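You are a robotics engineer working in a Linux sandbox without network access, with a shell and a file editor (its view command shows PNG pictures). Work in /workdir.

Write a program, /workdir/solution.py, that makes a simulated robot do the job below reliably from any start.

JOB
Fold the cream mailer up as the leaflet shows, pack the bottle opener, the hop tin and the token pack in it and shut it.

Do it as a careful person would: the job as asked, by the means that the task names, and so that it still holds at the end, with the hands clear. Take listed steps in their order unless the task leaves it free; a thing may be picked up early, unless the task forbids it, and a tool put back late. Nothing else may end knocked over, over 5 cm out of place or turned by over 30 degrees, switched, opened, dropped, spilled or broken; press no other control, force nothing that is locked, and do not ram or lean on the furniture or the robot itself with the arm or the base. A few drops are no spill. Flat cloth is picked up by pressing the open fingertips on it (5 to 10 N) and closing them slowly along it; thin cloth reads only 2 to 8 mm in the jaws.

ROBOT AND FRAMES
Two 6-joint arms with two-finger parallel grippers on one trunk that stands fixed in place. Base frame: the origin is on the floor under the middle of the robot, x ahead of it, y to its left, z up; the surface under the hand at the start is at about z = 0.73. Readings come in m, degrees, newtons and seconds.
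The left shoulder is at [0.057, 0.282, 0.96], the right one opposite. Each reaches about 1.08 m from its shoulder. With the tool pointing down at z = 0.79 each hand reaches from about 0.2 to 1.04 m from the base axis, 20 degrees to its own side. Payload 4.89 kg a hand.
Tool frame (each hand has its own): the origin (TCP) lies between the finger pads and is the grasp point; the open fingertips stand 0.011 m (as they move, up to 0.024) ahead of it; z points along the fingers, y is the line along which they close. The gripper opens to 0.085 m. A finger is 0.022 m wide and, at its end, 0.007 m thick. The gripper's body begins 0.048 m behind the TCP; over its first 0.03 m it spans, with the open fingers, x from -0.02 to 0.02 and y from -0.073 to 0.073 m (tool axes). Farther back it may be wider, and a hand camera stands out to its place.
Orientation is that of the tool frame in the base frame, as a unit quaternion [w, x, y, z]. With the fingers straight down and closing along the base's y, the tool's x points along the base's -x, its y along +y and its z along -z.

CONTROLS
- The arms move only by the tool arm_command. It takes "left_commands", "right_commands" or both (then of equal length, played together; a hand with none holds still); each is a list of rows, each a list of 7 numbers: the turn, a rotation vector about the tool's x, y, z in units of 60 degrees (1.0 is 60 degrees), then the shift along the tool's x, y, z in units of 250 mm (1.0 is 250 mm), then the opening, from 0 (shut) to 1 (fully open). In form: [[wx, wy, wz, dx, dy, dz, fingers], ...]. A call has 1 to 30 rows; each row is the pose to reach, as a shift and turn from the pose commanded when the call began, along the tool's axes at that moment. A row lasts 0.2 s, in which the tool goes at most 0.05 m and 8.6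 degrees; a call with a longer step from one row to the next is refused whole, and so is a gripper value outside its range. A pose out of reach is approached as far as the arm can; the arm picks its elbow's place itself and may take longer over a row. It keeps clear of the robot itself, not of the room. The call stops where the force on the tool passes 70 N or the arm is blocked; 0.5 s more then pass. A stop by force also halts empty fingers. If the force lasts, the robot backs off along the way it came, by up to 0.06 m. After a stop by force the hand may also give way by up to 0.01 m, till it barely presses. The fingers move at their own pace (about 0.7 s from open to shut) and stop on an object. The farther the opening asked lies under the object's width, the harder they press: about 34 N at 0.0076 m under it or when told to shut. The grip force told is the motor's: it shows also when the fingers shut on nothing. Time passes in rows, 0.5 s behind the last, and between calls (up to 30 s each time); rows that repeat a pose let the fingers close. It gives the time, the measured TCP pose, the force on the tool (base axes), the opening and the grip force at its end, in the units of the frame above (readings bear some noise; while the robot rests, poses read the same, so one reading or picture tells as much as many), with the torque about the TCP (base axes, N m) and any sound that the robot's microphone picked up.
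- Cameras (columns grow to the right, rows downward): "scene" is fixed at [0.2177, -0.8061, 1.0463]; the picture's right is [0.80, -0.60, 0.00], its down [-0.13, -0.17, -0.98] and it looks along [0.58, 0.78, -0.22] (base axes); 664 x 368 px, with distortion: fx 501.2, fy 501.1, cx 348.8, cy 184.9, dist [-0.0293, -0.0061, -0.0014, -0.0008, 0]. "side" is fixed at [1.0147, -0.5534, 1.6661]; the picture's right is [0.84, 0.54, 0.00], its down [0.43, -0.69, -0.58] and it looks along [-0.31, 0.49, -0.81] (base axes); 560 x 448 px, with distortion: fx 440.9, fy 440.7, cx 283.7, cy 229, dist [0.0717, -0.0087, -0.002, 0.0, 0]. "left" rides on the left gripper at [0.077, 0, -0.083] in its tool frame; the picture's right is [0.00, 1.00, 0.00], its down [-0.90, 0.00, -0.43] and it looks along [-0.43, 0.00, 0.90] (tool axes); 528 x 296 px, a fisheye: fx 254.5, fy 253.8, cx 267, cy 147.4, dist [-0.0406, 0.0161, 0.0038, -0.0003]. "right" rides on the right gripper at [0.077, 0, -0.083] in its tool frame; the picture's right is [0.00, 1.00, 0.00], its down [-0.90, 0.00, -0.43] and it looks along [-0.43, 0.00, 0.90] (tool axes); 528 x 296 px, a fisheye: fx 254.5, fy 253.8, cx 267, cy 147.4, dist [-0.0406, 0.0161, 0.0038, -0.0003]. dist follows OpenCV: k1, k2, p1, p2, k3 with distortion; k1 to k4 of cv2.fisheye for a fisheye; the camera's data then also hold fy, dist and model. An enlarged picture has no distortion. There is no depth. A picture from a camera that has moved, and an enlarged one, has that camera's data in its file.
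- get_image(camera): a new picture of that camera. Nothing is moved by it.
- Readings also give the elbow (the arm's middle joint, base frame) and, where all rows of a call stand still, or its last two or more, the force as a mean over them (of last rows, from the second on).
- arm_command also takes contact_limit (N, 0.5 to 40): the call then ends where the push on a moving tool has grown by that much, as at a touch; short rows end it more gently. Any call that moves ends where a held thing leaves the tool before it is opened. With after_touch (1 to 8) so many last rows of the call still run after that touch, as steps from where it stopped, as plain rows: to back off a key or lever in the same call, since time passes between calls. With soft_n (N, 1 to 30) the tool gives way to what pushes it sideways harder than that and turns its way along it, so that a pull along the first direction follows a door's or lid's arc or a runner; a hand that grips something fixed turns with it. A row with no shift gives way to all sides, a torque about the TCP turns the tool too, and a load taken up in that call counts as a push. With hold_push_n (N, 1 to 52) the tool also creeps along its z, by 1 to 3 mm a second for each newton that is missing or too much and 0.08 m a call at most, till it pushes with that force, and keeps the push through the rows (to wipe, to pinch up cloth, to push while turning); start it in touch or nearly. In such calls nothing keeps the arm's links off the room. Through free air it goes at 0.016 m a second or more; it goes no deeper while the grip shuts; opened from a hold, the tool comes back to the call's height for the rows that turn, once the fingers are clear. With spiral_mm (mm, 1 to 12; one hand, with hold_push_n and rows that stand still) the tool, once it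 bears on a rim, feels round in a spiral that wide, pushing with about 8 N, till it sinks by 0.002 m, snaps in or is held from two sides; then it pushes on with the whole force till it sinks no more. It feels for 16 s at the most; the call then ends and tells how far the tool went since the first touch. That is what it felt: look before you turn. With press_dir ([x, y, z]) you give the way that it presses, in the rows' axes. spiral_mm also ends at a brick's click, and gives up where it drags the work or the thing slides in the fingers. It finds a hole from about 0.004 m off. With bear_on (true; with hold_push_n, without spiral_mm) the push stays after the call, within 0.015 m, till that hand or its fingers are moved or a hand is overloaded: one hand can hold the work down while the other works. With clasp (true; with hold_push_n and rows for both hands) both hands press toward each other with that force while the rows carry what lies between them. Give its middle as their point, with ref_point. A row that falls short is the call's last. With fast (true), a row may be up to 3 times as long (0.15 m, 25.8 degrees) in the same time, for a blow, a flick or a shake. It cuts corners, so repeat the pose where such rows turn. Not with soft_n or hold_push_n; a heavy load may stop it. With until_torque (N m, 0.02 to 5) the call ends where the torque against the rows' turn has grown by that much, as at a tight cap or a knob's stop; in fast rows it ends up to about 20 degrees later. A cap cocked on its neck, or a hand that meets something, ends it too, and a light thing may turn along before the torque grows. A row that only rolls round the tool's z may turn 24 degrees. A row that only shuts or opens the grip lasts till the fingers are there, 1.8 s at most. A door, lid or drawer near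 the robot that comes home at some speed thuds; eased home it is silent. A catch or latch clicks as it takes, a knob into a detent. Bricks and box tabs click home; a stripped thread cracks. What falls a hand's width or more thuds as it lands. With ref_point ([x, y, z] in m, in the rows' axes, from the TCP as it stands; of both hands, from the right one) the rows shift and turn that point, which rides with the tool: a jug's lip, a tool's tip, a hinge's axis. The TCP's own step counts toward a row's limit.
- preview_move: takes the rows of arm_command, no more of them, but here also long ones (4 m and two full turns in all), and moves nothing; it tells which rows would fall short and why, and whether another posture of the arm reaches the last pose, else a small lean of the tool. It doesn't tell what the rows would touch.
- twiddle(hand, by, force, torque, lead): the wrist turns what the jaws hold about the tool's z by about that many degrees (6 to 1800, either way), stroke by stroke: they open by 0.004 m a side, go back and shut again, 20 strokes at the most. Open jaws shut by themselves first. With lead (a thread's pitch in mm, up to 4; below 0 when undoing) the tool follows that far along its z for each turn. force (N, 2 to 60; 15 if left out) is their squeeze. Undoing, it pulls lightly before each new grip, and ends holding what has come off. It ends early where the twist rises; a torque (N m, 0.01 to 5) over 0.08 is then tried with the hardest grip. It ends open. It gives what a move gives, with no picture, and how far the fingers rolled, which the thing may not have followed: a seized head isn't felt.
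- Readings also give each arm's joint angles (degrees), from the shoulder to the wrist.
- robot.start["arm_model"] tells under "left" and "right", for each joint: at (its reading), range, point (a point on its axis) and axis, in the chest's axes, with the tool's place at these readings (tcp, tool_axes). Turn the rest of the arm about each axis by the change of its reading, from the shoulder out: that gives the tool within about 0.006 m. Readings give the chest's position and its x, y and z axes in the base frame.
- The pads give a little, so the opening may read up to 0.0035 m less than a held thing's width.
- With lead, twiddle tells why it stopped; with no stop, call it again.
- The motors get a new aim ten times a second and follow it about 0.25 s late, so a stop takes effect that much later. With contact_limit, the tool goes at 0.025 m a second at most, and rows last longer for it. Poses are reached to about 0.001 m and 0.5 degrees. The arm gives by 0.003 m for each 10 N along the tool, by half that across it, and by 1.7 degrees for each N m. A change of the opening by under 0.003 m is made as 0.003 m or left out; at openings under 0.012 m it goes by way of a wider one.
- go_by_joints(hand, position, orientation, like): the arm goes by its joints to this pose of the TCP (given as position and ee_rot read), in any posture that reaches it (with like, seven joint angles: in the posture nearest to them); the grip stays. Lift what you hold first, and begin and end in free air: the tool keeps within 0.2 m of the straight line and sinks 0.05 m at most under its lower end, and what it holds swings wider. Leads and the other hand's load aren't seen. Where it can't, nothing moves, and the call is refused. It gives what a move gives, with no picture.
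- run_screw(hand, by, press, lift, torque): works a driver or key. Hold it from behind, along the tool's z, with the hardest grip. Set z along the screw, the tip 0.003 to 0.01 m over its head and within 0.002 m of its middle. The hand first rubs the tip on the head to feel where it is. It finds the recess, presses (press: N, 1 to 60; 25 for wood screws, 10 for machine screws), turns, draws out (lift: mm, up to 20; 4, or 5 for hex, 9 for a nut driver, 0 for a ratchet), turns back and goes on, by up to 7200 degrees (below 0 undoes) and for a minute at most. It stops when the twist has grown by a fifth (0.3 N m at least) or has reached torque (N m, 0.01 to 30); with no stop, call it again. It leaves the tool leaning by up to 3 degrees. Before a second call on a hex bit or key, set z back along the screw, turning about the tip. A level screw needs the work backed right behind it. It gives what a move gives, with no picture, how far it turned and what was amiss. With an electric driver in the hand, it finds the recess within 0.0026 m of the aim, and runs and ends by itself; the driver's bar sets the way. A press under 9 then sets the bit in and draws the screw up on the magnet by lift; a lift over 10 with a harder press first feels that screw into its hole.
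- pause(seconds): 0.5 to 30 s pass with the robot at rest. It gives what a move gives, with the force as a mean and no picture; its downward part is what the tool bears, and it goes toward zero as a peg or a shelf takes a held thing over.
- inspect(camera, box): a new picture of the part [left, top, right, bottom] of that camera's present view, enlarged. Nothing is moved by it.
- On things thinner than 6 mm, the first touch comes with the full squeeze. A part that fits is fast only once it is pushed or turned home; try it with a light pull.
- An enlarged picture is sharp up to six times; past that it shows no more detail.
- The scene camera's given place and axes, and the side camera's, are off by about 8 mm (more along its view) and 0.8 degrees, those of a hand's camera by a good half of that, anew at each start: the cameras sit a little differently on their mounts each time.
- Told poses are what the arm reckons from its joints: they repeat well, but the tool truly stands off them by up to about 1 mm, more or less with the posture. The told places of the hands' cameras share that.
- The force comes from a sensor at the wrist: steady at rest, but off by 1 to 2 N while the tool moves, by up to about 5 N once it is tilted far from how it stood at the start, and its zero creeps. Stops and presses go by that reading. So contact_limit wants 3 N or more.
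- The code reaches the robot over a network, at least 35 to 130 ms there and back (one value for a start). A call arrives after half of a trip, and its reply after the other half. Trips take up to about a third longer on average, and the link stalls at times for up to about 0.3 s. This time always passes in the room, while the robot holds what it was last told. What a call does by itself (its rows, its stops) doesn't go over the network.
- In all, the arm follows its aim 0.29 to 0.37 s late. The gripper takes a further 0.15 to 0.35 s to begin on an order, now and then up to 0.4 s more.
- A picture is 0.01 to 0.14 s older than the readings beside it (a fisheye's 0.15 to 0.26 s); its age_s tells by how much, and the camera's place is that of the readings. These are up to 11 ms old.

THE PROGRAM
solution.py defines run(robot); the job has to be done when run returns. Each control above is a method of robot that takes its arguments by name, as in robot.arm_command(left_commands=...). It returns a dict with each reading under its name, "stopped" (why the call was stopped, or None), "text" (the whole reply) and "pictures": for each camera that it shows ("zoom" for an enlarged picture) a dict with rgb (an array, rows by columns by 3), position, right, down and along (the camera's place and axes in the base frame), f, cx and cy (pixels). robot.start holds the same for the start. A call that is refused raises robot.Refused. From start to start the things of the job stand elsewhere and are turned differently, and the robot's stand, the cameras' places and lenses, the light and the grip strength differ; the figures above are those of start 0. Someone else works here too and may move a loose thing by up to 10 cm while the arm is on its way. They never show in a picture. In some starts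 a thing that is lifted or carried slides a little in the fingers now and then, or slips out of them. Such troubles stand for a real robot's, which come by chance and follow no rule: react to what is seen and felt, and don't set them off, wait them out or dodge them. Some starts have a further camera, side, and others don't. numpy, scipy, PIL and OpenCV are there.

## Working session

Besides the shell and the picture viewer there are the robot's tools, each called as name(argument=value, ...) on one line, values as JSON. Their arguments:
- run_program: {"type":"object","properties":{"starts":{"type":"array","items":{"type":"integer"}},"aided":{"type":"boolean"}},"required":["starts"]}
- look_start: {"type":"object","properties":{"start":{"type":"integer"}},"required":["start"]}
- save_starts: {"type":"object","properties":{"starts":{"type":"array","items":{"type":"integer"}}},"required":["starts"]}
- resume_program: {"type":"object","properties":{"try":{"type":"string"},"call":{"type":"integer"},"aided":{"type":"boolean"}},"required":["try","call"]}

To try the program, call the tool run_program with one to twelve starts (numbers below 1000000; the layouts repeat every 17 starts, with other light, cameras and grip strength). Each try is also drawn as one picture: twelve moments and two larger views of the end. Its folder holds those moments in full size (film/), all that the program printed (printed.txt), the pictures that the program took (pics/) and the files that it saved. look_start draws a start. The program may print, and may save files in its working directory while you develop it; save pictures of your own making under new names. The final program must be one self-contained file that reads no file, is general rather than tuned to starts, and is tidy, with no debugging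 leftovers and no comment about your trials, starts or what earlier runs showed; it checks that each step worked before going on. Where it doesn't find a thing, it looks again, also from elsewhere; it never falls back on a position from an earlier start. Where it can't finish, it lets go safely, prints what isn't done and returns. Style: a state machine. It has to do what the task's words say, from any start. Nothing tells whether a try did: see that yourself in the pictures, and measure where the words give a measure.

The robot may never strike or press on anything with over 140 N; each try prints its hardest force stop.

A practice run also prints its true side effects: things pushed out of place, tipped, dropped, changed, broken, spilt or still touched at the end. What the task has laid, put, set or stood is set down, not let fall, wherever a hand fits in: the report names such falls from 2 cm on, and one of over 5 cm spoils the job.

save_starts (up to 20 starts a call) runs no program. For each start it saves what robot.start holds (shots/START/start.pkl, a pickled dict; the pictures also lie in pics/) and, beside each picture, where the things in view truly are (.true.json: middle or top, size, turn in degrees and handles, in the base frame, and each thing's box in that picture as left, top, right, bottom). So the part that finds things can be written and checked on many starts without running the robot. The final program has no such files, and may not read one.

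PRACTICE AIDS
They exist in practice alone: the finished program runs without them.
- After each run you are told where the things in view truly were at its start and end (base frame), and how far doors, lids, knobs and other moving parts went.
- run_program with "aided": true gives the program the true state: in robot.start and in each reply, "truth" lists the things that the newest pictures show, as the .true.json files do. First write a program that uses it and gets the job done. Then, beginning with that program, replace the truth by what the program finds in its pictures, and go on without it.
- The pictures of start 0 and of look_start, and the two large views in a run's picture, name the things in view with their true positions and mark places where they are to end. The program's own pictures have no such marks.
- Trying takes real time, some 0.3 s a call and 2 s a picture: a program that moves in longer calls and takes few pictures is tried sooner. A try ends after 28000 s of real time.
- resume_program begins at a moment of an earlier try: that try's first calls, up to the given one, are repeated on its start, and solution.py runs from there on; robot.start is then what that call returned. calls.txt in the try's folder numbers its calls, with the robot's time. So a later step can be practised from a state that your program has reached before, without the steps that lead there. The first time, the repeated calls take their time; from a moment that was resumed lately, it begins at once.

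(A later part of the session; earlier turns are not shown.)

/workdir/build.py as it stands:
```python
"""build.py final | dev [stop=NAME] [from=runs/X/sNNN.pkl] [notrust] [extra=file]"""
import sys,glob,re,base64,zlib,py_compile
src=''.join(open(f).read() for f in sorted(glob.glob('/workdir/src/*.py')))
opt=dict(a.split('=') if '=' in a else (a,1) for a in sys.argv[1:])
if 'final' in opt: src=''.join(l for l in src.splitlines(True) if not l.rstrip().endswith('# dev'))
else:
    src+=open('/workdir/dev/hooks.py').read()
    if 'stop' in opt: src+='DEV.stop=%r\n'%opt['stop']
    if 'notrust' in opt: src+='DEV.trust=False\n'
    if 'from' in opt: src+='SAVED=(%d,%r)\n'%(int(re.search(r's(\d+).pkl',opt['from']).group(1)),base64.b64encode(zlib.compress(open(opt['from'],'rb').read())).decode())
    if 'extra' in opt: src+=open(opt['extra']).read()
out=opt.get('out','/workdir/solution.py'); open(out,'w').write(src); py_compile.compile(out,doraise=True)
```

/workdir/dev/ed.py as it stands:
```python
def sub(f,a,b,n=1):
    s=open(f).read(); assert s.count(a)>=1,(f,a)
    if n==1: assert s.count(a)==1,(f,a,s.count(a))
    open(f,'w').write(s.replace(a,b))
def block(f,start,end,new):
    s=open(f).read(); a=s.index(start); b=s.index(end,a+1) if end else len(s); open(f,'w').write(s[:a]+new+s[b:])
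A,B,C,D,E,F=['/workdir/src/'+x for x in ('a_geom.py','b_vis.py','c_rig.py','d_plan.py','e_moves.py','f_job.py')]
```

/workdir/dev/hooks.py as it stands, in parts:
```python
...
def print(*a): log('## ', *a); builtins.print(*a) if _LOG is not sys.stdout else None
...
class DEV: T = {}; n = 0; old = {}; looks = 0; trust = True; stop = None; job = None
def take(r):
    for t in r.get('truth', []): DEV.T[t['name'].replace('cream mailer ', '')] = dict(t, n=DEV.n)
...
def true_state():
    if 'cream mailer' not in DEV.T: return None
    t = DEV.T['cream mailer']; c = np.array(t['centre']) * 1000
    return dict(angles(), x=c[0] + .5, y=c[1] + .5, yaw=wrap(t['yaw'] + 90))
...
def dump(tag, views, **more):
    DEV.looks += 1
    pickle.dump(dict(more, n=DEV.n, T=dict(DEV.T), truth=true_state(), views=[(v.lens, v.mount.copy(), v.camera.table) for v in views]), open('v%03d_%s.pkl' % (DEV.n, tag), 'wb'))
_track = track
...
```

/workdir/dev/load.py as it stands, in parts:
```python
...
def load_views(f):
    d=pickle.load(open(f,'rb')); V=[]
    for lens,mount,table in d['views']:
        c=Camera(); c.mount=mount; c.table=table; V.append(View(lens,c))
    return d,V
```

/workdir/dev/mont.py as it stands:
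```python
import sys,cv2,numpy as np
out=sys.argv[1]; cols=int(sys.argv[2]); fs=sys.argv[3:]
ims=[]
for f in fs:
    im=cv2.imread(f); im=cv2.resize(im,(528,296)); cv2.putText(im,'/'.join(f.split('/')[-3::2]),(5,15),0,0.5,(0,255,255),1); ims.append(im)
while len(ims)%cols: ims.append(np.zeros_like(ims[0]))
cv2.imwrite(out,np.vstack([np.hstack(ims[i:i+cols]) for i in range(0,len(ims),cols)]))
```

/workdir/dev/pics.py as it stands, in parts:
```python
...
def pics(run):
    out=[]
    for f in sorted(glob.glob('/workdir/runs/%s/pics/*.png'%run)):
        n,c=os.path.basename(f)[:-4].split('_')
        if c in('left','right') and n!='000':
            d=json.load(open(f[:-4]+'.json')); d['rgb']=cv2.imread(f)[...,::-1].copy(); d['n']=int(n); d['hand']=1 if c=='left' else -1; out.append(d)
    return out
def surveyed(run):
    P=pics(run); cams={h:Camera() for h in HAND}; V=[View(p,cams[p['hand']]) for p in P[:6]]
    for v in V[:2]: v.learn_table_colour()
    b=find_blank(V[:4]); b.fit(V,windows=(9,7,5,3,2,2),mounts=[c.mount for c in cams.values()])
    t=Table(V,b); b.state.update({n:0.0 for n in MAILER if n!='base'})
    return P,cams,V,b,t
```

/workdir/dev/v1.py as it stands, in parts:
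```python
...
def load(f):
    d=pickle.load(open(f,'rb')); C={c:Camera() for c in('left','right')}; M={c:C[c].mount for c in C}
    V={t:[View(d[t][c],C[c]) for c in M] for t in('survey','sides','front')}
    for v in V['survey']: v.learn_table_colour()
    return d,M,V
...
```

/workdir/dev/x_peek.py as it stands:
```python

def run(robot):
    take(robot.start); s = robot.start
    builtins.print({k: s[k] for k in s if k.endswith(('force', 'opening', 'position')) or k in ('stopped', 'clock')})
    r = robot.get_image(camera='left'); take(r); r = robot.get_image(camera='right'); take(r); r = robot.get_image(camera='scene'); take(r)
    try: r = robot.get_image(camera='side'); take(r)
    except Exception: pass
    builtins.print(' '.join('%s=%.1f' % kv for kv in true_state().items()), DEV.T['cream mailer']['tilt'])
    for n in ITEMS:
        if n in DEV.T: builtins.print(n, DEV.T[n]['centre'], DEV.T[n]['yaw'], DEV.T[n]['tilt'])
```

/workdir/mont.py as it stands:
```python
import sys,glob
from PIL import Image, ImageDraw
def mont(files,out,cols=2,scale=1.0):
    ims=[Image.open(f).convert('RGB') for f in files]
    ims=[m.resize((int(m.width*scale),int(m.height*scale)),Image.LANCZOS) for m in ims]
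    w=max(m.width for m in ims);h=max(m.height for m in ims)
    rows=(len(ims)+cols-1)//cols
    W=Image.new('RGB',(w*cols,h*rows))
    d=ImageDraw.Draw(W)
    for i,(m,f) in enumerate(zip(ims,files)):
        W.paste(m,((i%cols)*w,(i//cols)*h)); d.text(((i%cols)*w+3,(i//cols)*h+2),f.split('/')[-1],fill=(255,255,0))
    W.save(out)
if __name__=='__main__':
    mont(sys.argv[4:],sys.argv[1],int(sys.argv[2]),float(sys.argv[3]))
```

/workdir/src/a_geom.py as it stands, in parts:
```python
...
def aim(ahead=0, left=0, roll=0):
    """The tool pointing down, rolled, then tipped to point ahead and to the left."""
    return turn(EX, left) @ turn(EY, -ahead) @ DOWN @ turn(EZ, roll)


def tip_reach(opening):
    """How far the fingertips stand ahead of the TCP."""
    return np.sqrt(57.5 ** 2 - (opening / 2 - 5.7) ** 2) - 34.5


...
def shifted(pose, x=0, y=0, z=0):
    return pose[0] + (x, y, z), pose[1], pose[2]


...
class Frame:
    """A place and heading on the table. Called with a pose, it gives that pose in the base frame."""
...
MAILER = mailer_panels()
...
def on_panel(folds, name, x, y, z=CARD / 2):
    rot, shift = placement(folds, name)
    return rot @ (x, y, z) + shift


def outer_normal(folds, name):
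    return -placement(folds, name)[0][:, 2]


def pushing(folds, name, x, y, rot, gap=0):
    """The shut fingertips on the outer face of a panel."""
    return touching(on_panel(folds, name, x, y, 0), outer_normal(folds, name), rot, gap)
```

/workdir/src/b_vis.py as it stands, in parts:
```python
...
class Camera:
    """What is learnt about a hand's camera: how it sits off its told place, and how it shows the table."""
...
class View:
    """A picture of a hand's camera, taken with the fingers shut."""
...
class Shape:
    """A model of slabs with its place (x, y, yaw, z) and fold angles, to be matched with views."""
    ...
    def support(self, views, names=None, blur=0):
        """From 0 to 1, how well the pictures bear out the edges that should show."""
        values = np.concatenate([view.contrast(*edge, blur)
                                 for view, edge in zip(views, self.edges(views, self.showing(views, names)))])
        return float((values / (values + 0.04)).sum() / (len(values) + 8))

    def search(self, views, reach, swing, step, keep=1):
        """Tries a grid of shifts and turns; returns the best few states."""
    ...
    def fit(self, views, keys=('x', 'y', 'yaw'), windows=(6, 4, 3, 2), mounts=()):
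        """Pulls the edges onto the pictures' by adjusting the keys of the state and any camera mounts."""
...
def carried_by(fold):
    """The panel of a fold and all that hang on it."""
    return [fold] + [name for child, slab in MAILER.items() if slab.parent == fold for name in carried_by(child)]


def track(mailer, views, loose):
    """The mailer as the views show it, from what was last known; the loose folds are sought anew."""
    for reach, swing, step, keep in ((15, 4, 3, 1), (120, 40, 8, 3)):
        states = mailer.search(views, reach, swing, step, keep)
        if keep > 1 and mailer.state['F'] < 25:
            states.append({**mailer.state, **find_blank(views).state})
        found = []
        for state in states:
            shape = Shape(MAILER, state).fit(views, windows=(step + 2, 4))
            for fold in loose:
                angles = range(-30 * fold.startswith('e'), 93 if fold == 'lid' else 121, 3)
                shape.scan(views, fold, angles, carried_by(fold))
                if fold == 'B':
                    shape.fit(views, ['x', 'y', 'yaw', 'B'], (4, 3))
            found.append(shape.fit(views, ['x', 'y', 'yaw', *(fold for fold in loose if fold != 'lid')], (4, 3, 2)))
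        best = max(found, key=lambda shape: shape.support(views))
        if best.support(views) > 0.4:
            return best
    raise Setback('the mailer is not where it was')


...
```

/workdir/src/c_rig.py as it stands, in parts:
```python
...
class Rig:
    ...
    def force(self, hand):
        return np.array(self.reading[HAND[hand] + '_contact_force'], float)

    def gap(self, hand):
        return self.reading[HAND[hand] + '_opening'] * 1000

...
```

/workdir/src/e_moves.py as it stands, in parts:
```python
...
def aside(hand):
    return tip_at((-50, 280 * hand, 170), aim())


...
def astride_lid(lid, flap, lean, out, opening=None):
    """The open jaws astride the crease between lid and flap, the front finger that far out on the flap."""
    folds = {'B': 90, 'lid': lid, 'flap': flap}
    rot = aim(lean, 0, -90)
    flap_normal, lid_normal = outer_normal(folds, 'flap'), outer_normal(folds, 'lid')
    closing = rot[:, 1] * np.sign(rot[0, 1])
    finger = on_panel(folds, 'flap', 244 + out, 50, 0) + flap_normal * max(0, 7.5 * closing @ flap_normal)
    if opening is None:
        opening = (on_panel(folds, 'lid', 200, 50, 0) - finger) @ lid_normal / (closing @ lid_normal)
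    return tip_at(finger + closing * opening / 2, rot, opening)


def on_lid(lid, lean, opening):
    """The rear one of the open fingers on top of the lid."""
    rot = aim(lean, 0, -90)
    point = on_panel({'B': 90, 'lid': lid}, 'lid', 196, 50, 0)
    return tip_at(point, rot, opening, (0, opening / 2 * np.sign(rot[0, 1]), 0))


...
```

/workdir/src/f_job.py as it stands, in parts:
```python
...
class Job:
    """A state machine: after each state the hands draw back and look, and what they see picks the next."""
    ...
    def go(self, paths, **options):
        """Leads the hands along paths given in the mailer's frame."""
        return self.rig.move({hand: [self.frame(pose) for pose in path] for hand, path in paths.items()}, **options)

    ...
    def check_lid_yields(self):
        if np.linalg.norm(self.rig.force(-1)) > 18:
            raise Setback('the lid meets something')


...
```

```bash
cd /workdir; cat dev/load.py dev/pics.py; ls runs/062_start509/pics | tail -8; ls runs/062_start507/pics | tail -12; ls runs/058_start396 | grep '^v' | tail -3; ls -d runs/*/ | while read r; do [ -f $r/log.txt ] && grep -l "shut_lid" $r/log.txt; done | wc -l
```

```text
"""exec(open('dev/load.py').read()): the sources plus helpers to load dumps"""
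import glob,pickle,sys
exec(compile(''.join(open(f).read() for f in sorted(glob.glob('/workdir/src/*.py'))),'sol','exec'))
np.set_printoptions(precision=1,suppress=True,linewidth=200)
def load_state(f):
    d=pickle.load(open(f,'rb')); t=Table.__new__(Table); vars(t).update(d['table']); t.grid=Grid()
    return d,t,Shape(MAILER,d['mailer']),{k:Shape(ITEMS[k],v) for k,v in d['items'].items()}
def load_views(f):
    d=pickle.load(open(f,'rb')); V=[]
    for lens,mount,table in d['views']:
        c=Camera(); c.mount=mount; c.table=table; V.append(View(lens,c))
    return d,V
"""exec after load.py: views from the saved pictures of an unaided try"""
import json,os
def pics(run):
    out=[]
    for f in sorted(glob.glob('/workdir/runs/%s/pics/*.png'%run)):
        n,c=os.path.basename(f)[:-4].split('_')
        if c in('left','right') and n!='000':
            d=json.load(open(f[:-4]+'.json')); d['rgb']=cv2.imread(f)[...,::-1].copy(); d['n']=int(n); d['hand']=1 if c=='left' else -1; out.append(d)
    return out
def surveyed(run):
    P=pics(run); cams={h:Camera() for h in HAND}; V=[View(p,cams[p['hand']]) for p in P[:6]]
    for v in V[:2]: v.learn_table_colour()
    b=find_blank(V[:4]); b.fit(V,windows=(9,7,5,3,2,2),mounts=[c.mount for c in cams.values()])
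    t=Table(V,b); b.state.update({n:0.0 for n in MAILER if n!='base'})
    return P,cams,V,b,t
359_left.json
359_left.png
360_right.json
360_right.png
362_left.json
362_left.png
363_right.json
363_right.png
374_left.json
374_left.png
375_right.json
375_right.png
388_left.json
388_left.png
389_right.json
389_right.png
411_left.json
411_left.png
412_right.json
412_right.png
v285_item_tin.pkl
v285_track.pkl
v307_track.pkl
53
```

```bash
cd /workdir; cat > /tmp/lid.py <<'E'
exec(open('/workdir/dev/load.py').read()); exec(open('/workdir/dev/pics.py').read())
S=[]
for f in sorted(glob.glob('/workdir/runs/*/v*_track.pkl')):
    d=pickle.load(open(f,'rb'))
    if 'lid' in d.get('touched',[]) and d['truth']:
        d,V=load_views(f); S.append((f[14:],d['prior'],[(v.lens,v.mount,v.camera.table) for v in V],d['truth']))
base=dict(S[-1][1])
for run,ns,tr in (('062_start509',(362,363),dict(x=606,y=-3,yaw=1,lid=55,flap=50)),('062_start507',(388,389),dict(x=617,y=-77,yaw=0,lid=55,flap=50)),('062_start507',(411,412),dict(x=617,y=-77,yaw=0,lid=55,flap=50))):
    P,cams,V,b,t=surveyed(run)
    S.append((run+str(ns),dict(base,x=tr['x']+6,y=tr['y'],yaw=0),[(p,cams[p['hand']].mount,cams[p['hand']].table) for p in P if p['n'] in ns],tr))
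pickle.dump(S,open('/workdir/dev/lidset.pkl','wb')); print(len(S))
E
python3 /tmp/lid.py; cat > /tmp/lid2.py <<'E'
exec(open('/workdir/dev/load.py').read())
def mk(vs):
    V=[]
    for lens,mount,table in vs:
        c=Camera(); c.mount=mount; c.table=table; V.append(View(lens,c))
    return V
def tucked(lid): return float(np.interp(lid,(69,91),(103,89)))
for name,prior,vs,tr in pickle.load(open('/workdir/dev/lidset.pkl','rb')):
    V=mk(vs); m=Shape(MAILER,prior); m.state=m.search(V,15,4,3)[0]; m.fit(V,windows=(5,4))
    def sup(l,f): return Shape(MAILER,{**m.state,'lid':l,'flap':f}).support(V,carried_by('lid'),1.5)
    out=max((sup(l,f),l,f) for l in range(30,76,3) for f in (45,55))
    print('%-34s true %3.0f %3.0f | in '%(name[:34],tr['lid'],tr['flap']),' '.join('%.2f'%sup(l,tucked(l)) for l in (70,76,79,82,85,88,91)),'| out %.2f %d %d'%out, ' d %.1f %.1f'%(m.state['x']-tr['x'],m.state['y']-tr['y']))
E
python3 /tmp/lid2.py
```

```text
69
029_start186/v285_track.pkl        true  91  89 | in  0.27 0.35 0.47 0.52 0.55 0.62 0.69 | out 0.36 75 45  d -1.1 -0.1
030_start189/v304_track.pkl        true  91  89 | in  0.36 0.28 0.44 0.54 0.57 0.61 0.68 | out 0.38 66 45  d -2.7 0.3
030_start191/v309_track.pkl        true  91  89 | in  0.37 0.29 0.41 0.52 0.56 0.60 0.69 | out 0.38 75 45  d -4.1 -2.0
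030_start192/v284_track.pkl        true  91  89 | in  0.37 0.29 0.41 0.50 0.54 0.59 0.67 | out 0.37 72 45  d -4.3 -1.3
030_start193/v328_track.pkl        true  91  88 | in  0.36 0.27 0.40 0.50 0.54 0.59 0.68 | out 0.35 72 45  d -6.3 -1.5
030_start194/v309_track.pkl        true  91  88 | in  0.33 0.28 0.43 0.51 0.53 0.60 0.69 | out 0.37 75 45  d -4.2 -0.7
030_start198/v340_track.pkl        true  91  89 | in  0.37 0.29 0.28 0.30 0.47 0.56 0.59 | out 0.36 75 45  d -0.3 0.8
034_start205/v271_track.pkl        true  91  88 | in  0.35 0.27 0.41 0.48 0.51 0.58 0.66 | out 0.35 75 45  d -4.4 -0.1
034_start207/v332_track.pkl        true  91  89 | in  0.33 0.30 0.43 0.50 0.52 0.61 0.68 | out 0.36 72 45  d -4.7 -0.6
034_start212/v377_track.pkl        true  91  88 | in  0.33 0.30 0.45 0.52 0.54 0.62 0.69 | out 0.37 75 45  d -3.1 -1.0
034_start213/v271_track.pkl        true  91  89 | in  0.36 0.29 0.43 0.52 0.54 0.60 0.67 | out 0.37 72 45  d -4.4 -1.5
034_start214/v345_track.pkl        true  91  88 | in  0.30 0.29 0.44 0.50 0.52 0.60 0.67 | out 0.36 72 45  d -4.2 -0.2
034_start216/v341_track.pkl        true  91  88 | in  0.33 0.32 0.46 0.55 0.57 0.64 0.72 | out 0.39 75 45  d -3.9 -0.2
034_start217/v320_track.pkl        true  91  88 | in  0.30 0.32 0.47 0.53 0.55 0.62 0.68 | out 0.37 75 45  d -4.3 -0.8
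034_start218/v292_track.pkl        true  91  89 | in  0.34 0.30 0.45 0.52 0.54 0.60 0.68 | out 0.37 75 45  d -2.7 0.3
034_start220/v290_track.pkl        true  91  88 | in  0.33 0.29 0.44 0.52 0.55 0.61 0.70 | out 0.36 75 45  d -4.2 -1.0
039_start217/v319_track.pkl        true  91  88 | in  0.30 0.32 0.46 0.53 0.54 0.61 0.68 | out 0.37 75 45  d -4.9 -0.7
040_start221/v282_track.pkl        true  91  89 | in  0.29 0.29 0.44 0.50 0.52 0.60 0.68 | out 0.35 66 45  d -3.5 0.6
040_start223/v321_track.pkl        true  91  88 | in  0.33 0.30 0.46 0.55 0.57 0.64 0.71 | out 0.38 66 45  d -5.0 0.3
040_start224/v308_track.pkl        true  91  89 | in  0.34 0.32 0.48 0.56 0.58 0.63 0.71 | out 0.40 75 45  d -3.9 -0.4
040_start226/v323_track.pkl        true  91  88 | in  0.32 0.31 0.46 0.54 0.55 0.62 0.69 | out 0.36 63 45  d -2.6 -1.3
040_start227/v285_track.pkl        true  91  88 | in  0.31 0.30 0.43 0.50 0.51 0.60 0.67 | out 0.35 75 45  d -5.6 -0.4
040_start228/v310_track.pkl        true  91  88 | in  0.38 0.31 0.45 0.54 0.56 0.62 0.70 | out 0.39 75 45  d -3.0 0.5
040_start231/v309_track.pkl        true  91  89 | in  0.34 0.31 0.45 0.52 0.55 0.62 0.69 | out 0.37 75 45  d -3.4 -0.7
040_start232/v309_track.pkl        true  91  89 | in  0.33 0.30 0.45 0.53 0.55 0.62 0.69 | out 0.37 75 45  d -3.8 -1.2
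040_start236/v277_track.pkl        true  91  89 | in  0.31 0.30 0.45 0.52 0.54 0.61 0.67 | out 0.37 72 45  d -2.9 -0.5
058_start396/v307_track.pkl        true  91  89 | in  0.36 0.29 0.45 0.52 0.54 0.61 0.69 | out 0.37 75 45  d -5.4 -0.1
058_start398/v304_track.pkl        true  78  99 | in  0.36 0.52 0.63 0.71 0.62 0.53 0.51 | out 0.44 75 55  d -2.4 -0.3
058_start398/v312_track.pkl        true  92  88 | in  0.33 0.33 0.46 0.51 0.54 0.64 0.71 | out 0.38 75 45  d -2.8 -0.5
058_start409/v302_track.pkl        true  91  89 | in  0.33 0.30 0.47 0.56 0.57 0.62 0.69 | out 0.38 69 45  d -2.0 0.7
058_start413/v320_track.pkl        true  91  89 | in  0.33 0.31 0.45 0.53 0.55 0.62 0.70 | out 0.36 72 45  d -4.4 -1.6
058_start414/v283_track.pkl        true  91  88 | in  0.34 0.31 0.47 0.56 0.57 0.62 0.68 | out 0.39 72 45  d -4.5 -0.2
058_start415/v297_track.pkl        true  91  89 | in  0.33 0.28 0.41 0.50 0.53 0.58 0.68 | out 0.36 69 45  d -3.9 -0.4
058_start426/v302_track.pkl        true  91  88 | in  0.34 0.32 0.46 0.54 0.55 0.62 0.68 | out 0.38 75 45  d -4.0 -2.4
058_start430/v315_track.pkl        true  91  89 | in  0.30 0.30 0.44 0.52 0.54 0.61 0.69 | out 0.36 75 45  d -1.8 -0.3
058_start432/v297_track.pkl        true  91  88 | in  0.32 0.31 0.44 0.51 0.54 0.61 0.68 | out 0.36 75 45  d -2.7 -1.6
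059_start443/v327_track.pkl        true  91  88 | in  0.30 0.30 0.44 0.50 0.52 0.60 0.67 | out 0.35 75 45  d -2.8 -1.5
059_start447/v343_track.pkl        true  91  89 | in  0.34 0.29 0.45 0.54 0.56 0.62 0.70 | out 0.38 69 45  d -3.7 -0.4
059_start448/v298_track.pkl        true  91  88 | in  0.29 0.29 0.43 0.49 0.51 0.59 0.68 | out 0.35 75 45  d -3.3 -0.6
059_start449/v295_track.pkl        true  79  98 | in  0.40 0.53 0.65 0.69 0.60 0.57 0.59 | out 0.45 75 55  d -4.7 -0.8
059_start449/v303_track.pkl        true  79  98 | in  0.40 0.53 0.65 0.69 0.60 0.57 0.60 | out 0.46 75 55  d -4.8 -0.1
059_start449/v311_track.pkl        true  79  98 | in  0.40 0.53 0.64 0.69 0.60 0.57 0.60 | out 0.46 75 55  d -4.8 -0.1
059_start460/v274_track.pkl        true  92  88 | in  0.38 0.32 0.47 0.55 0.56 0.62 0.70 | out 0.40 69 45  d -5.4 0.1
059_start464/v279_track.pkl        true  91  89 | in  0.33 0.29 0.44 0.51 0.53 0.60 0.66 | out 0.36 72 45  d -3.7 -1.3
059_start465/v289_track.pkl        true  91  89 | in  0.34 0.31 0.43 0.53 0.56 0.61 0.69 | out 0.39 75 45  d -1.7 -1.8
059_start466/v303_track.pkl        true  91  89 | in  0.36 0.30 0.44 0.52 0.54 0.62 0.70 | out 0.37 72 45  d -5.0 -0.8
059_start477/v296_track.pkl        true  79  98 | in  0.36 0.53 0.62 0.72 0.68 0.57 0.49 | out 0.46 75 55  d -2.9 -0.5
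059_start477/v304_track.pkl        true  79  98 | in  0.33 0.54 0.59 0.71 0.71 0.60 0.53 | out 0.46 75 55  d -1.6 0.0
059_start477/v312_track.pkl        true  79  98 | in  0.26 0.37 0.50 0.51 0.54 0.61 0.62 | out 0.34 75 45  d 4.7 0.6
059_start481/v325_track.pkl        true  91  88 | in  0.33 0.29 0.44 0.52 0.54 0.60 0.68 | out 0.36 75 45  d -4.0 0.8
060_start482/v277_track.pkl        true  81  97 | in  0.33 0.53 0.55 0.65 0.66 0.63 0.67 | out 0.46 75 55  d -3.7 -0.8
060_start482/v285_track.pkl        true  82  96 | in  0.36 0.54 0.55 0.64 0.66 0.63 0.66 | out 0.45 75 55  d -3.4 -1.0
060_start482/v293_track.pkl        true  83  95 | in  0.37 0.53 0.55 0.63 0.66 0.63 0.65 | out 0.45 75 55  d -3.2 -1.3
060_start483/v289_track.pkl        true  82  96 | in  0.29 0.48 0.55 0.56 0.66 0.67 0.63 | out 0.39 48 45  d 2.7 -1.6
060_start483/v297_track.pkl        true  83  95 | in  0.30 0.53 0.55 0.67 0.69 0.63 0.60 | out 0.44 75 55  d -0.5 -0.3
060_start483/v305_track.pkl        true  83  95 | in  0.30 0.53 0.56 0.65 0.70 0.65 0.60 | out 0.44 75 55  d 0.2 -0.6
060_start484/v308_track.pkl        true  91  88 | in  0.31 0.32 0.47 0.54 0.56 0.62 0.69 | out 0.37 75 45  d -4.0 1.2
060_start485/v280_track.pkl        true  82  96 | in  0.34 0.51 0.52 0.64 0.67 0.62 0.63 | out 0.44 75 55  d -4.0 -0.3
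060_start485/v288_track.pkl        true  82  97 | in  0.33 0.52 0.53 0.63 0.67 0.63 0.62 | out 0.43 75 55  d -3.5 -0.1
060_start485/v296_track.pkl        true  82  96 | in  0.33 0.52 0.52 0.63 0.67 0.63 0.61 | out 0.43 75 55  d -3.1 -0.3
061_start482/v287_track.pkl        true  91  89 | in  0.37 0.29 0.44 0.54 0.56 0.62 0.68 | out 0.37 69 45  d -3.5 -0.8
063_start497/v285_track.pkl        true  -1  38 | in  0.22 0.23 0.22 0.27 0.29 0.34 0.39 | out 0.24 54 45  d 2.7 -0.7
063_start497/v292_track.pkl        true  -1  38 | in  0.23 0.23 0.23 0.27 0.28 0.34 0.38 | out 0.25 54 45  d 2.7 -0.4
063_start497/v299_track.pkl        true  -1  38 | in  0.22 0.23 0.23 0.27 0.28 0.34 0.39 | out 0.25 54 45  d 2.4 -0.8
063_start507/v296_track.pkl        true  91  89 | in  0.33 0.31 0.46 0.55 0.57 0.62 0.69 | out 0.37 75 45  d -2.6 -1.7
063_start509/v272_track.pkl        true  91  89 | in  0.33 0.31 0.45 0.52 0.53 0.61 0.69 | out 0.36 66 45  d -5.5 -0.6
062_start509(362, 363)             true  55  50 | in  0.13 0.12 0.12 0.13 0.13 0.13 0.13 | out 0.34 60 45  d -14.8 -19.4
062_start507(388, 389)             true  55  50 | in  0.23 0.21 0.22 0.23 0.26 0.34 0.47 | out 0.60 54 45  d -2.6 -15.2
062_start507(411, 412)             true  55  50 | in  0.21 0.20 0.23 0.28 0.34 0.38 0.45 | out 0.43 51 45  d -9.7 -17.2
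```

```bash
cd /workdir; cat > /tmp/e.py <<'E'
exec(open('/workdir/dev/ed.py').read())
sub(B,'''def track(mailer, views, loose):
    """The mailer as the views show it, from what was last known; the loose folds are sought anew."""
    for reach, swing, step, keep in ((15, 4, 3, 1), (120, 40, 8, 3)):
        states = mailer.search(views, reach, swing, step, keep)
''','''LID_GUESSES = [{'lid': lid, 'flap': flap} for lid, flap in ((91, 89), (78, 99), (55, 50), (30, 48), (5, 40))]


def track(mailer, views, loose):
    """The mailer as the views show it, from what was last known; the loose folds are sought anew."""
    guesses = [Shape(MAILER, {**mailer.state, **folds}) for folds in (LID_GUESSES if 'lid' in loose else [{}])]
    for reach, swing, step, keep in ((15, 4, 3, 1), (120, 40, 8, 3)):
        states = [state for guess in guesses for state in guess.search(views, reach, swing, step, keep)]
''')
E
python3 /tmp/e.py; cat > /tmp/lid3.py <<'E'
exec(open('/workdir/dev/load.py').read())
import time
from multiprocessing import Pool
def mk(vs):
    V=[]
    for lens,mount,table in vs:
        c=Camera(); c.mount=mount; c.table=table; V.append(View(lens,c))
    return V
def one(s):
    name,prior,vs,tr=s
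    V=mk(vs); t=time.process_time(); m=track(Shape(MAILER,prior),V,['lid']); t=time.process_time()-t
    return '%-30s true %3.0f %3.0f | %3.0f %3.0f  %.2f'%(name[:30],tr['lid'],tr['flap'],m.state['lid'],m.state['flap'],m.support(V))+' d %.1f %.1f %.1f  %.1fs'%(m.state['x']-tr['x'],m.state['y']-tr['y'],m.state['yaw']-tr['yaw'],t)
cv2.setNumThreads(1)
with Pool(4) as p:
    for l in p.map(one,pickle.load(open('/workdir/dev/lidset.pkl','rb'))): print(l)
E
nproc; OMP_NUM_THREADS=1 python3 /tmp/lid3.py | awk 'NR%4==0 || $3<88 || $6<88'
```

```text
2
030_start191/v309_track.pkl    true  91  89 |  87  99  0.61 d -0.8 -1.8 0.2  1.6s
030_start192/v284_track.pkl    true  91  89 |  90  89  0.60 d -4.9 -1.4 -0.6  1.6s
034_start205/v271_track.pkl    true  91  88 |  90  99  0.58 d -5.0 -0.1 -0.3  1.6s
034_start214/v345_track.pkl    true  91  88 |  90  99  0.59 d -4.5 -0.2 -0.2  1.6s
034_start220/v290_track.pkl    true  91  88 |  90  89  0.60 d -4.5 -0.8 -0.1  1.6s
040_start224/v308_track.pkl    true  91  89 |  90  99  0.62 d -4.4 -0.5 0.4  1.6s
040_start231/v309_track.pkl    true  91  89 |  90  89  0.61 d -4.0 -0.2 -0.4  1.6s
058_start398/v304_track.pkl    true  78  99 |  81  99  0.66 d -2.7 -0.3 -0.4  1.6s
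058_start414/v283_track.pkl    true  91  88 |  90  99  0.61 d -5.3 -0.3 -0.1  1.6s
058_start432/v297_track.pkl    true  91  88 |  90  89  0.61 d -3.2 -1.6 -0.3  1.6s
059_start449/v295_track.pkl    true  79  98 |  81  99  0.65 d -4.0 -0.7 -0.5  1.7s
059_start449/v303_track.pkl    true  79  98 |  81  99  0.65 d -4.0 -0.0 -0.5  1.7s
059_start449/v311_track.pkl    true  79  98 |  81  89  0.65 d -4.2 0.1 0.3  1.7s
059_start464/v279_track.pkl    true  91  89 |  90  99  0.61 d -4.3 -1.4 -0.4  1.7s
059_start477/v296_track.pkl    true  79  98 |  84  89  0.65 d -1.7 -0.3 0.1  1.7s
059_start477/v304_track.pkl    true  79  98 |  84  89  0.66 d -1.6 0.0 0.3  1.7s
059_start477/v312_track.pkl    true  79  98 |  84  48  0.66 d -2.2 -0.5 0.3  1.8s
060_start482/v277_track.pkl    true  81  97 |  84  99  0.63 d -2.9 -0.7 0.1  1.7s
060_start482/v285_track.pkl    true  82  96 |  84  99  0.65 d -2.8 -1.0 -0.2  1.7s
060_start482/v293_track.pkl    true  83  95 |  84  99  0.64 d -2.7 -1.3 -0.4  1.7s
060_start483/v289_track.pkl    true  82  96 |  84  99  0.66 d -0.8 -0.4 0.4  1.7s
060_start483/v297_track.pkl    true  83  95 |  84  99  0.66 d -0.2 -0.2 0.1  1.7s
060_start483/v305_track.pkl    true  83  95 |  84  99  0.66 d -0.5 -0.5 0.1  1.7s
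060_start485/v280_track.pkl    true  82  96 |  87  89  0.64 d -1.8 -0.0 -0.2  1.7s
060_start485/v288_track.pkl    true  82  97 |  87  89  0.63 d -1.7 -0.3 0.4  1.8s
060_start485/v296_track.pkl    true  82  96 |  87  89  0.64 d -1.4 -0.5 0.1  1.7s
063_start497/v285_track.pkl    true  -1  38 |   0  40  0.57 d 3.1 -0.4 -0.1  1.7s
063_start497/v292_track.pkl    true  -1  38 |   0  40  0.57 d 2.9 -0.2 -0.0  1.6s
063_start497/v299_track.pkl    true  -1  38 |   0  40  0.57 d 2.7 -0.7 0.0  1.7s
062_start507(388, 389)         true  55  50 |  57  50  0.61 d 5.4 -14.7 3.3  1.6s
```

```bash
cd /workdir; OMP_NUM_THREADS=1 python3 /tmp/lid3.py > /tmp/o.txt; tail -3 /tmp/o.txt; grep "true  9" /tmp/o.txt | awk '{print $6}' | sort | uniq -c; python3 build.py dev notrust extra=dev/x_peek.py; python3 dev/mont.py /tmp/m.png 2 runs/062_start509/pics/362_left.png runs/062_start509/pics/363_right.png runs/062_start507/pics/388_left.png runs/062_start507/pics/389_right.png
```

```text
062_start509(362, 363)         true  55  50 |  57  40  0.63 d -20.8 -48.4 2.0  7.9s
062_start507(388, 389)         true  55  50 |  57  50  0.61 d 5.4 -14.7 3.3  1.6s
062_start507(411, 412)         true  55  50 |  57  50  0.61 d 2.5 -21.9 7.6  1.6s
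      1 87
     46 90
```

resume_program(try="062_start509", call=294, aided=true)

```text
start 509: the program ran to its end; ended at 555 s after 4 calls; force stops 0; side effects: none; picture: runs/071_start509/film.png
truly, at the start (base frame, m): cream mailer middle [0.673, 0.059, 0.731], turned -61.0 degrees; bottle opener middle [0.698, 0.429, 0.739], turned -13.0 degrees; cream mailer inside top [0.677, 0.061, 0.733], turned -61.0 degrees; hop tin middle [0.848, 0.42, 0.739], turned -122.0 degrees; token pack middle [0.704, -0.313, 0.739], turned 86.0 degrees; cream mailer right front ear middle [0.654, -0.097, 0.731], turned to -0.0 degrees (shut 90.0, open 0.0); cream mailer front wall middle [0.592, 0.014, 0.731], turned to 0.0 degrees (shut 90.0, open 0.0); cream mailer left inner wall middle [0.575, 0.238, 0.731], turned to 0.0 degrees (shut 90.0, open 0.0); cream mailer right outer wall middle [0.738, -0.059, 0.731], turned to 0.0 degrees (shut 90.0, open 0.0); cream mailer right wall top middle [0.755, -0.09, 0.731], turned to 0.0 degrees (shut 90.0, open 0.0); cream mailer left wall top middle [0.592, 0.208, 0.731], turned to 0.0 degrees (shut 90.0, open 0.0); cream mailer right inner wall middle [0.771, -0.12, 0.731], turned to 0.0 degrees (shut 90.0, open 0.0); cream mailer left outer wall middle [0.608, 0.177, 0.731], turned to 0.0 degrees (shut 90.0, open 0.0); cream mailer left back ear middle [0.692, 0.215, 0.731], turned to 0.0 degrees (shut 90.0, open 0.0); cream mailer left front ear middle [0.532, 0.127, 0.731], turned to -0.0 degrees (shut 90.0, open 0.0); cream mailer left lid wing middle [0.78, 0.249, 0.731], turned to 0.0 degrees (shut 90.0, open 0.0)
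truly, at the end (base frame, m): cream mailer middle [0.613, -0.011, 0.731], turned -89.0 degrees; bottle opener middle [0.65, -0.009, 0.742], turned -88.0 degrees; cream mailer inside top [0.617, -0.011, 0.733], turned -89.0 degrees; hop tin middle [0.59, 0.049, 0.742], turned -115.0 degrees; token pack middle [0.596, -0.039, 0.742], turned 92.0 degrees; cream mailer right lid wing middle [0.612, -0.102, 0.811], turned to 91.9 degrees (shut 90.0, open 0.0); cream mailer left lid wing middle [0.608, 0.081, 0.811], turned to 91.3 degrees (shut 90.0, open 0.0); cream mailer tuck flap middle [0.548, -0.012, 0.857], turned to 48.8 degrees (shut 90.0, open 0.0); cream mailer right wall top middle [0.616, -0.111, 0.795], turned to 85.7 degrees (shut 90.0, open 0.0); cream mailer left wall top middle [0.61, 0.089, 0.795], turned to 83.5 degrees (shut 90.0, open 0.0); cream mailer lid middle [0.624, -0.01, 0.829], turned to 53.3 degrees (shut 90.0, open 0.0); cream mailer right outer wall middle [0.616, -0.114, 0.763], turned to 89.6 degrees (shut 90.0, open 0.0); cream mailer right inner wall middle [0.616, -0.107, 0.764], turned to 93.7 degrees (shut 90.0, open 0.0); cream mailer left outer wall middle [0.61, 0.093, 0.763], turned to 89.6 degrees (shut 90.0, open 0.0); cream mailer front wall middle [0.552, -0.012, 0.763], turned to 91.1 degrees (shut 90.0, open 0.0); cream mailer back wall middle [0.674, -0.009, 0.763], turned to 91.2 degrees (shut 90.0, open 0.0)
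truly, parts that move: cream mailer right front ear turns from 90 (shut) to 0 (open) degrees: -0 at the start, -0 to 89.6 on the way, 89.6 at the end; cream mailer front wall turns from 90 (shut) to 0 (open) degrees: 0 at the start, 0 to 91.2 on the way, 91.1 at the end; cream mailer left inner wall turns from 90 (shut) to 0 (open) degrees: 0 at the start, 0 to 95.8 on the way, 95.8 at the end; cream mailer right outer wall turns from 90 (shut) to 0 (open) degrees: 0 at the start, 0 to 89.6 on the way, 89.6 at the end; cream mailer right wall top turns from 90 (shut) to 0 (open) degrees: 0 at the start, 0 to 85.7 on the way, 85.7 at the end; cream mailer left wall top turns from 90 (shut) to 0 (open) degrees: 0 at the start, 0 to 83.5 on the way, 83.5 at the end; cream mailer right inner wall turns from 90 (shut) to 0 (open) degrees: 0 at the start, 0 to 93.7 on the way, 93.7 at the end; cream mailer left outer wall turns from 90 (shut) to 0 (open) degrees: 0 at the start, 0 to 89.6 on the way, 89.6 at the end
{'stopped': None, 'clock': 554.4, 'left_position': [0.5468, 0.1638, 0.9864], 'left_contact_force': [0.7, 0.3, -0.5], 'left_opening': 0.0, 'left_grasp_force': 26.7, 'right_position': [0.5459, -0.1722, 0.9865], 'right_contact_force': [-0.1, 0.3, -0.4], 'right_opening': 0.0, 'right_grasp_force': 24.7, 'chest position': [0.0002, 0.0, 0.96]}
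F=91.1 B=91.2 lid=53.3 flap=48.8 oL=89.6 tL=83.5 iL=95.8 wL=91.3 oR=89.6 tR=85.7 iR=93.7 wR=91.9 x=613.5 y=-10.5 yaw=1.0 0
bottle opener [0.65, -0.009, 0.742] -88.0 0
hop tin [0.59, 0.049, 0.742] -115.0 0
token pack [0.596, -0.039, 0.742] 92.0 0
```

View /tmp/m.png

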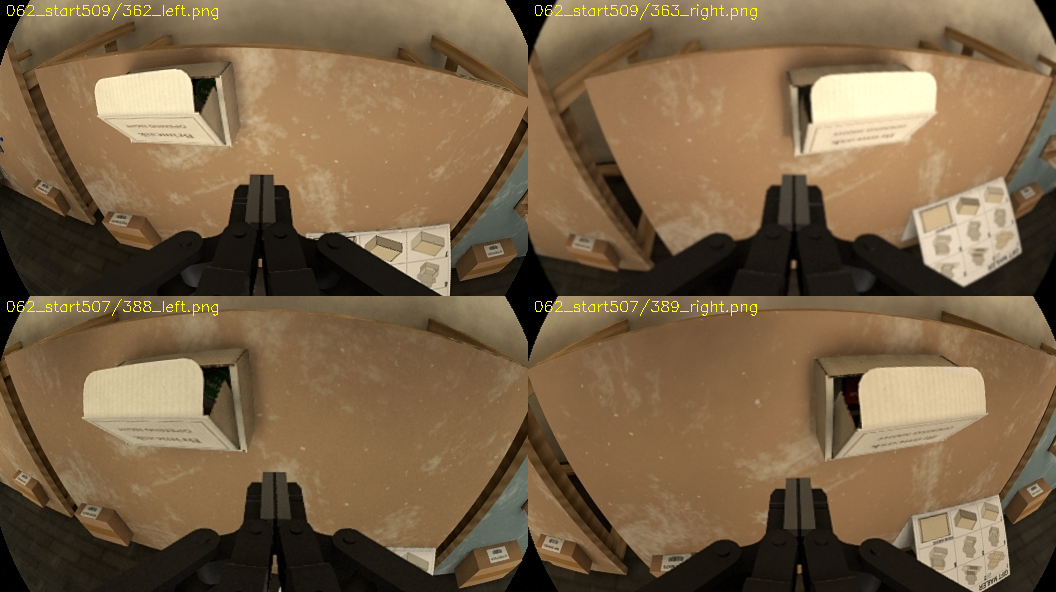

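```bash
cd /workdir; cat > /tmp/e.py <<'E'
exec(open('/workdir/dev/ed.py').read())
sub(E,'''    """The open jaws astride the crease between lid and flap, the front finger that far out on the flap."""
    folds = {'B': 90, 'lid': lid, 'flap': flap}
    rot = aim(lean, 0, -90)
    flap_normal, lid_normal = outer_normal(folds, 'flap'), outer_normal(folds, 'lid')
    closing = rot[:, 1] * np.sign(rot[0, 1])
    finger = on_panel(folds, 'flap', 244 + out, 50, 0) + flap_normal * max(0, 7.5 * closing @ flap_normal)
''','''    """The jaws astride the crease between lid and flap, the front finger that far out on the flap or past its edge."""
    folds = {'B': 90, 'lid': lid, 'flap': flap}
    rot = aim(lean, 0, -90)
    flap_normal, lid_normal = outer_normal(folds, 'flap'), outer_normal(folds, 'lid')
    closing = rot[:, 1] * np.sign(rot[0, 1])
    finger = (on_panel(folds, 'flap', 244 + min(out, 56.5), 50, 0) + rot[:, 2] * max(0, out - 56.5)
              + flap_normal * max(0, 7.5 * closing @ flap_normal))
''')
sub(E,'''def on_lid(lid, lean, opening):
    """The rear one of the open fingers on top of the lid."""
    rot = aim(lean, 0, -90)
    point = on_panel({'B': 90, 'lid': lid}, 'lid', 196, 50, 0)
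''','''def on_lid(lid, lean, opening, x=196):
    """The rear one of the open fingers on top of the lid."""
    rot = aim(lean, 0, -90)
    point = on_panel({'B': 90, 'lid': lid}, 'lid', x, 50, 0)
''')
E
python3 /tmp/e.py; cat > dev/x_retry.py <<'E'

HOOK = ((56, 56, 9, 66), (55, 64, 10, 65), (53, 74, 12, 64), (52, 86, 15, 63), (52, 98, 18, 61), (53, 110, 20, 55), (58, 118, 22, 45), (63, 116, 24, 37), (68, 112, 25, 37))
def run(robot):
    job = DEV.job = Job(robot); take(robot.start); self = job
    take(robot.get_image(camera='left')); take(robot.get_image(camera='right'))
    s = true_state(); job.frame = Frame(s['x'] + DX, s['y'], s['yaw']); seen = s['lid']
    def tell(stage):
        s = true_state(); builtins.print(stage, 'lid %.1f flap %.1f x %.1f yaw %.0f' % (s['lid'], s['flap'], s['x'], s['yaw']), self.rig.force(-1), self.rig.force(1), '%.1f/%.1f' % (self.rig.gap(-1), self.rig.aims[-1][2]))
    backing = pushing({'B': 90}, 'B', 110, 75, aim(-14, -58), -1.5)
    wide = [on_lid(lid, lid - 50, 85, 215) for lid in np.linspace(seen - 8, 57, 5)]
    self.go({1: [aside(1), shifted(backing, 25, 170, 60), shifted(backing, 20, 0, 5)], -1: [shifted(wide[0], 0, -200, 60)]})
    self.go({1: [backing] * 2}, step=10); tell('backing')
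    self.go({-1: [shifted(wide[0], z=50)] + wide}); tell('wide')
    for stage in HOOK:
        self.go({-1: [astride_lid(*stage)] * 2}, step=15); tell(stage); self.check_lid_yields()
    for stage in ((73, 16, 53), (77, 10, 57)):
        self.go({-1: [on_lid(*stage)] * 2}, step=8); tell(stage)
DX = 0
E
python3 - <<'E'
exec(open('/workdir/dev/load.py').read())
def fingers(p):
    tip=p[0]+p[1][:,2]*tip_reach(min(p[2],85)); c=p[1][:,1]*np.sign(p[1][0,1])
    return (tip-c*p[2]/2)[[0,2]], (tip+c*p[2]/2)[[0,2]], round(p[2],1), p[0][[0,2]]
print(*fingers(on_lid(57,7,85,215)))
for s in ((56, 56, 9, 66), (55, 64, 10, 65), (53, 74, 12, 64), (52, 86, 15, 63), (52, 98, 18, 61), (53, 110, 20, 55), (58, 118, 22, 45), (63, 116, 24, 37), (68, 112, 25, 37)): print(s,*fingers(astride_lid(*s)))
E
```

```text
[-97.8 104.6] [-13.5 114.9] 85 [-56.8 119.4]
(56, 56, 9, 66) [-88.9 102.1] [-10.1 114.6] 79.8 [-51.3 119.9]
(55, 64, 10, 65) [-85.   98.5] [ -4.7 112.6] 81.5 [-46.7 116.5]
(53, 74, 12, 64) [-78.3  96.2] [ -0.1 112.8] 79.9 [-41.6 115.9]
(52, 86, 15, 63) [-69.8  90.7] [  4.8 110.7] 77.2 [-35.8 112.9]
(52, 98, 18, 61) [-60.7  85.5] [  8.3 107.9] 72.6 [-30.6 110.2]
(53, 110, 20, 55) [-51.4  84.2] [  8.8 106.1] 64.0 [-27.  110.7]
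(58, 118, 22, 45) [-44.4  82.9] [  3.7 102.4] 51.8 [-27.6 110.6]
(63, 116, 24, 37) [-47.   81.7] [ -5.4 100.2] 45.6 [-34.5 109.6]
(68, 112, 25, 37) [-50.7  72.2] [-5.6 93.2] 49.7 [-36.5 100.5]
```

```bash
cd /workdir; python3 build.py dev notrust extra=dev/x_retry.py
```

```text
(no output)
```

resume_program(try="062_start509", call=294, aided=true)

```text
start 509: the program ran to its end; ended at 582 s after 17 calls; force stops 0; side effects: gift lid is still touched; picture: runs/072_start509/film.png
truly, at the start (base frame, m): cream mailer middle [0.673, 0.059, 0.731], turned -61.0 degrees; bottle opener middle [0.698, 0.429, 0.739], turned -13.0 degrees; cream mailer inside top [0.677, 0.061, 0.733], turned -61.0 degrees; hop tin middle [0.848, 0.42, 0.739], turned -122.0 degrees; token pack middle [0.704, -0.313, 0.739], turned 86.0 degrees; cream mailer right front ear middle [0.654, -0.097, 0.731], turned to -0.0 degrees (shut 90.0, open 0.0); cream mailer front wall middle [0.592, 0.014, 0.731], turned to 0.0 degrees (shut 90.0, open 0.0); cream mailer left inner wall middle [0.575, 0.238, 0.731], turned to 0.0 degrees (shut 90.0, open 0.0); cream mailer right outer wall middle [0.738, -0.059, 0.731], turned to 0.0 degrees (shut 90.0, open 0.0); cream mailer right wall top middle [0.755, -0.09, 0.731], turned to 0.0 degrees (shut 90.0, open 0.0); cream mailer left wall top middle [0.592, 0.208, 0.731], turned to 0.0 degrees (shut 90.0, open 0.0); cream mailer right inner wall middle [0.771, -0.12, 0.731], turned to 0.0 degrees (shut 90.0, open 0.0); cream mailer left outer wall middle [0.608, 0.177, 0.731], turned to 0.0 degrees (shut 90.0, open 0.0); cream mailer left back ear middle [0.692, 0.215, 0.731], turned to 0.0 degrees (shut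 90.0, open 0.0); cream mailer left front ear middle [0.532, 0.127, 0.731], turned to -0.0 degrees (shut 90.0, open 0.0); cream mailer left lid wing middle [0.78, 0.249, 0.731], turned to 0.0 degrees (shut 90.0, open 0.0)
truly, at the end (base frame, m): cream mailer middle [0.612, -0.01, 0.731], turned -89.0 degrees; bottle opener middle [0.652, -0.008, 0.742], turned -89.0 degrees; cream mailer inside top [0.616, -0.01, 0.733], turned -89.0 degrees; hop tin middle [0.591, 0.051, 0.742], turned -116.0 degrees; token pack middle [0.595, -0.039, 0.742], turned 90.0 degrees; cream mailer tuck flap middle [0.556, -0.011, 0.796], turned to 100.6 degrees (shut 90.0, open 0.0); cream mailer left lid wing middle [0.607, 0.081, 0.787], turned to 91.3 degrees (shut 90.0, open 0.0); cream mailer lid middle [0.615, -0.01, 0.809], turned to 75.4 degrees (shut 90.0, open 0.0); cream mailer left wall top middle [0.611, 0.09, 0.795], turned to 83.6 degrees (shut 90.0, open 0.0); cream mailer left front ear middle [0.577, 0.089, 0.762], turned to 89.5 degrees (shut 90.0, open 0.0); cream mailer front wall middle [0.551, -0.011, 0.763], turned to 90.0 degrees (shut 90.0, open 0.0); cream mailer left outer wall middle [0.611, 0.093, 0.763], turned to 89.6 degrees (shut 90.0, open 0.0); cream mailer back wall middle [0.674, -0.01, 0.763], turned to 90.5 degrees (shut 90.0, open 0.0); cream mailer right lid wing middle [0.61, -0.102, 0.787], turned to 91.9 degrees (shut 90.0, open 0.0); cream mailer right wall top middle [0.614, -0.111, 0.795], turned to 85.7 degrees (shut 90.0, open 0.0); cream mailer right front ear middle [0.58, -0.111, 0.762], turned to 89.5 degrees (shut 90.0, open 0.0)
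truly, parts that move: cream mailer right front ear turns from 90 (shut) to 0 (open) degrees: -0 at the start, -0 to 89.5 on the way, 89.5 at the end; cream mailer front wall turns from 90 (shut) to 0 (open) degrees: 0 at the start, 0 to 91.1 on the way, 90 at the end; cream mailer left inner wall turns from 90 (shut) to 0 (open) degrees: 0 at the start, 0 to 0 on the way, 0 at the end; cream mailer right outer wall turns from 90 (shut) to 0 (open) degrees: 0 at the start, 0 to 89.6 on the way, 89.6 at the end; cream mailer right wall top turns from 90 (shut) to 0 (open) degrees: 0 at the start, 0 to 85.7 on the way, 85.7 at the end; cream mailer left wall top turns from 90 (shut) to 0 (open) degrees: 0 at the start, 0 to 83.6 on the way, 83.6 at the end; cream mailer right inner wall turns from 90 (shut) to 0 (open) degrees: 0 at the start, 0 to 93.7 on the way, 93.6 at the end; cream mailer left outer wall turns from 90 (shut) to 0 (open) degrees: 0 at the start, 0 to 89.6 on the way, 89.6 at the end
backing lid 53.3 flap 48.8 x 613.5 yaw 1 [-1.   0.   0.3] [ 0.6 -0.6 -1.1] 85.1/85.0
wide lid 54.8 flap 53.1 x 613.5 yaw 2 [-0.4  0.4 -0.5] [ 0.5 -0.5 -1.2] 85.1/85.0
(56, 56, 9, 66) lid 54.0 flap 55.2 x 613.5 yaw 1 [-0.9  1.3  1. ] [ 0.5 -0.2 -1.1] 80.7/79.8
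(55, 64, 10, 65) lid 53.6 flap 61.8 x 613.5 yaw 1 [-4.2  2.   3.1] [ 2.8 -0.5 -1. ] 81.8/81.5
(53, 74, 12, 64) lid 51.6 flap 70.5 x 613.5 yaw 2 [-1.2  0.4 -0.1] [ 0.9 -0.1 -1.1] 81.0/79.9
(52, 86, 15, 63) lid 50.1 flap 81.4 x 613.5 yaw 1 [-3.1  0.5  2.1] [ 2.3 -0.3 -1.6] 78.4/77.2
(52, 98, 18, 61) lid 49.2 flap 91.2 x 613.5 yaw 1 [-4.1  0.   4.8] [ 2.5 -0.5 -1. ] 74.7/72.6
(53, 110, 20, 55) lid 45.7 flap 101.3 x 613.5 yaw 1 [-0.7  0.6  6.5] [ 0.9 -0.2 -1.2] 68.8/64.0
(58, 118, 22, 45) lid 40.8 flap 113.2 x 609.5 yaw 1 [ 4.6  0.4 12.9] [ 0.5 -0.7 -1.1] 60.3/51.8
(63, 116, 24, 37) lid 58.0 flap 124.9 x 607.5 yaw 1 [ 0.1 -0.2 -0.7] [ 0.1 -0.5 -1.2] 46.2/45.6
(68, 112, 25, 37) lid 65.0 flap 114.7 x 611.5 yaw 1 [-0.6  0.8  0.2] [ 0.3 -0.3 -1. ] 51.1/49.7
(73, 16, 53) lid 71.2 flap 102.4 x 613.5 yaw 1 [0.2 0.6 0.7] [ 0.4 -0.4 -0.8] 54.0/53.0
(77, 10, 57) lid 75.4 flap 100.6 x 612.5 yaw 1 [0.2 1.3 1. ] [ 0.2 -0.3 -1. ] 57.3/57.0
```

```bash
cd /workdir; sed -i 's/(53, 110, 20, 55), (58, 118, 22, 45), (63, 116, 24, 37)/(53, 108, 20, 61), (57, 114, 22, 56), (63, 114, 24, 47)/; s/^DX = 0/DX = 4/' dev/x_retry.py; python3 build.py dev notrust extra=dev/x_retry.py
```

```text
(no output)
```

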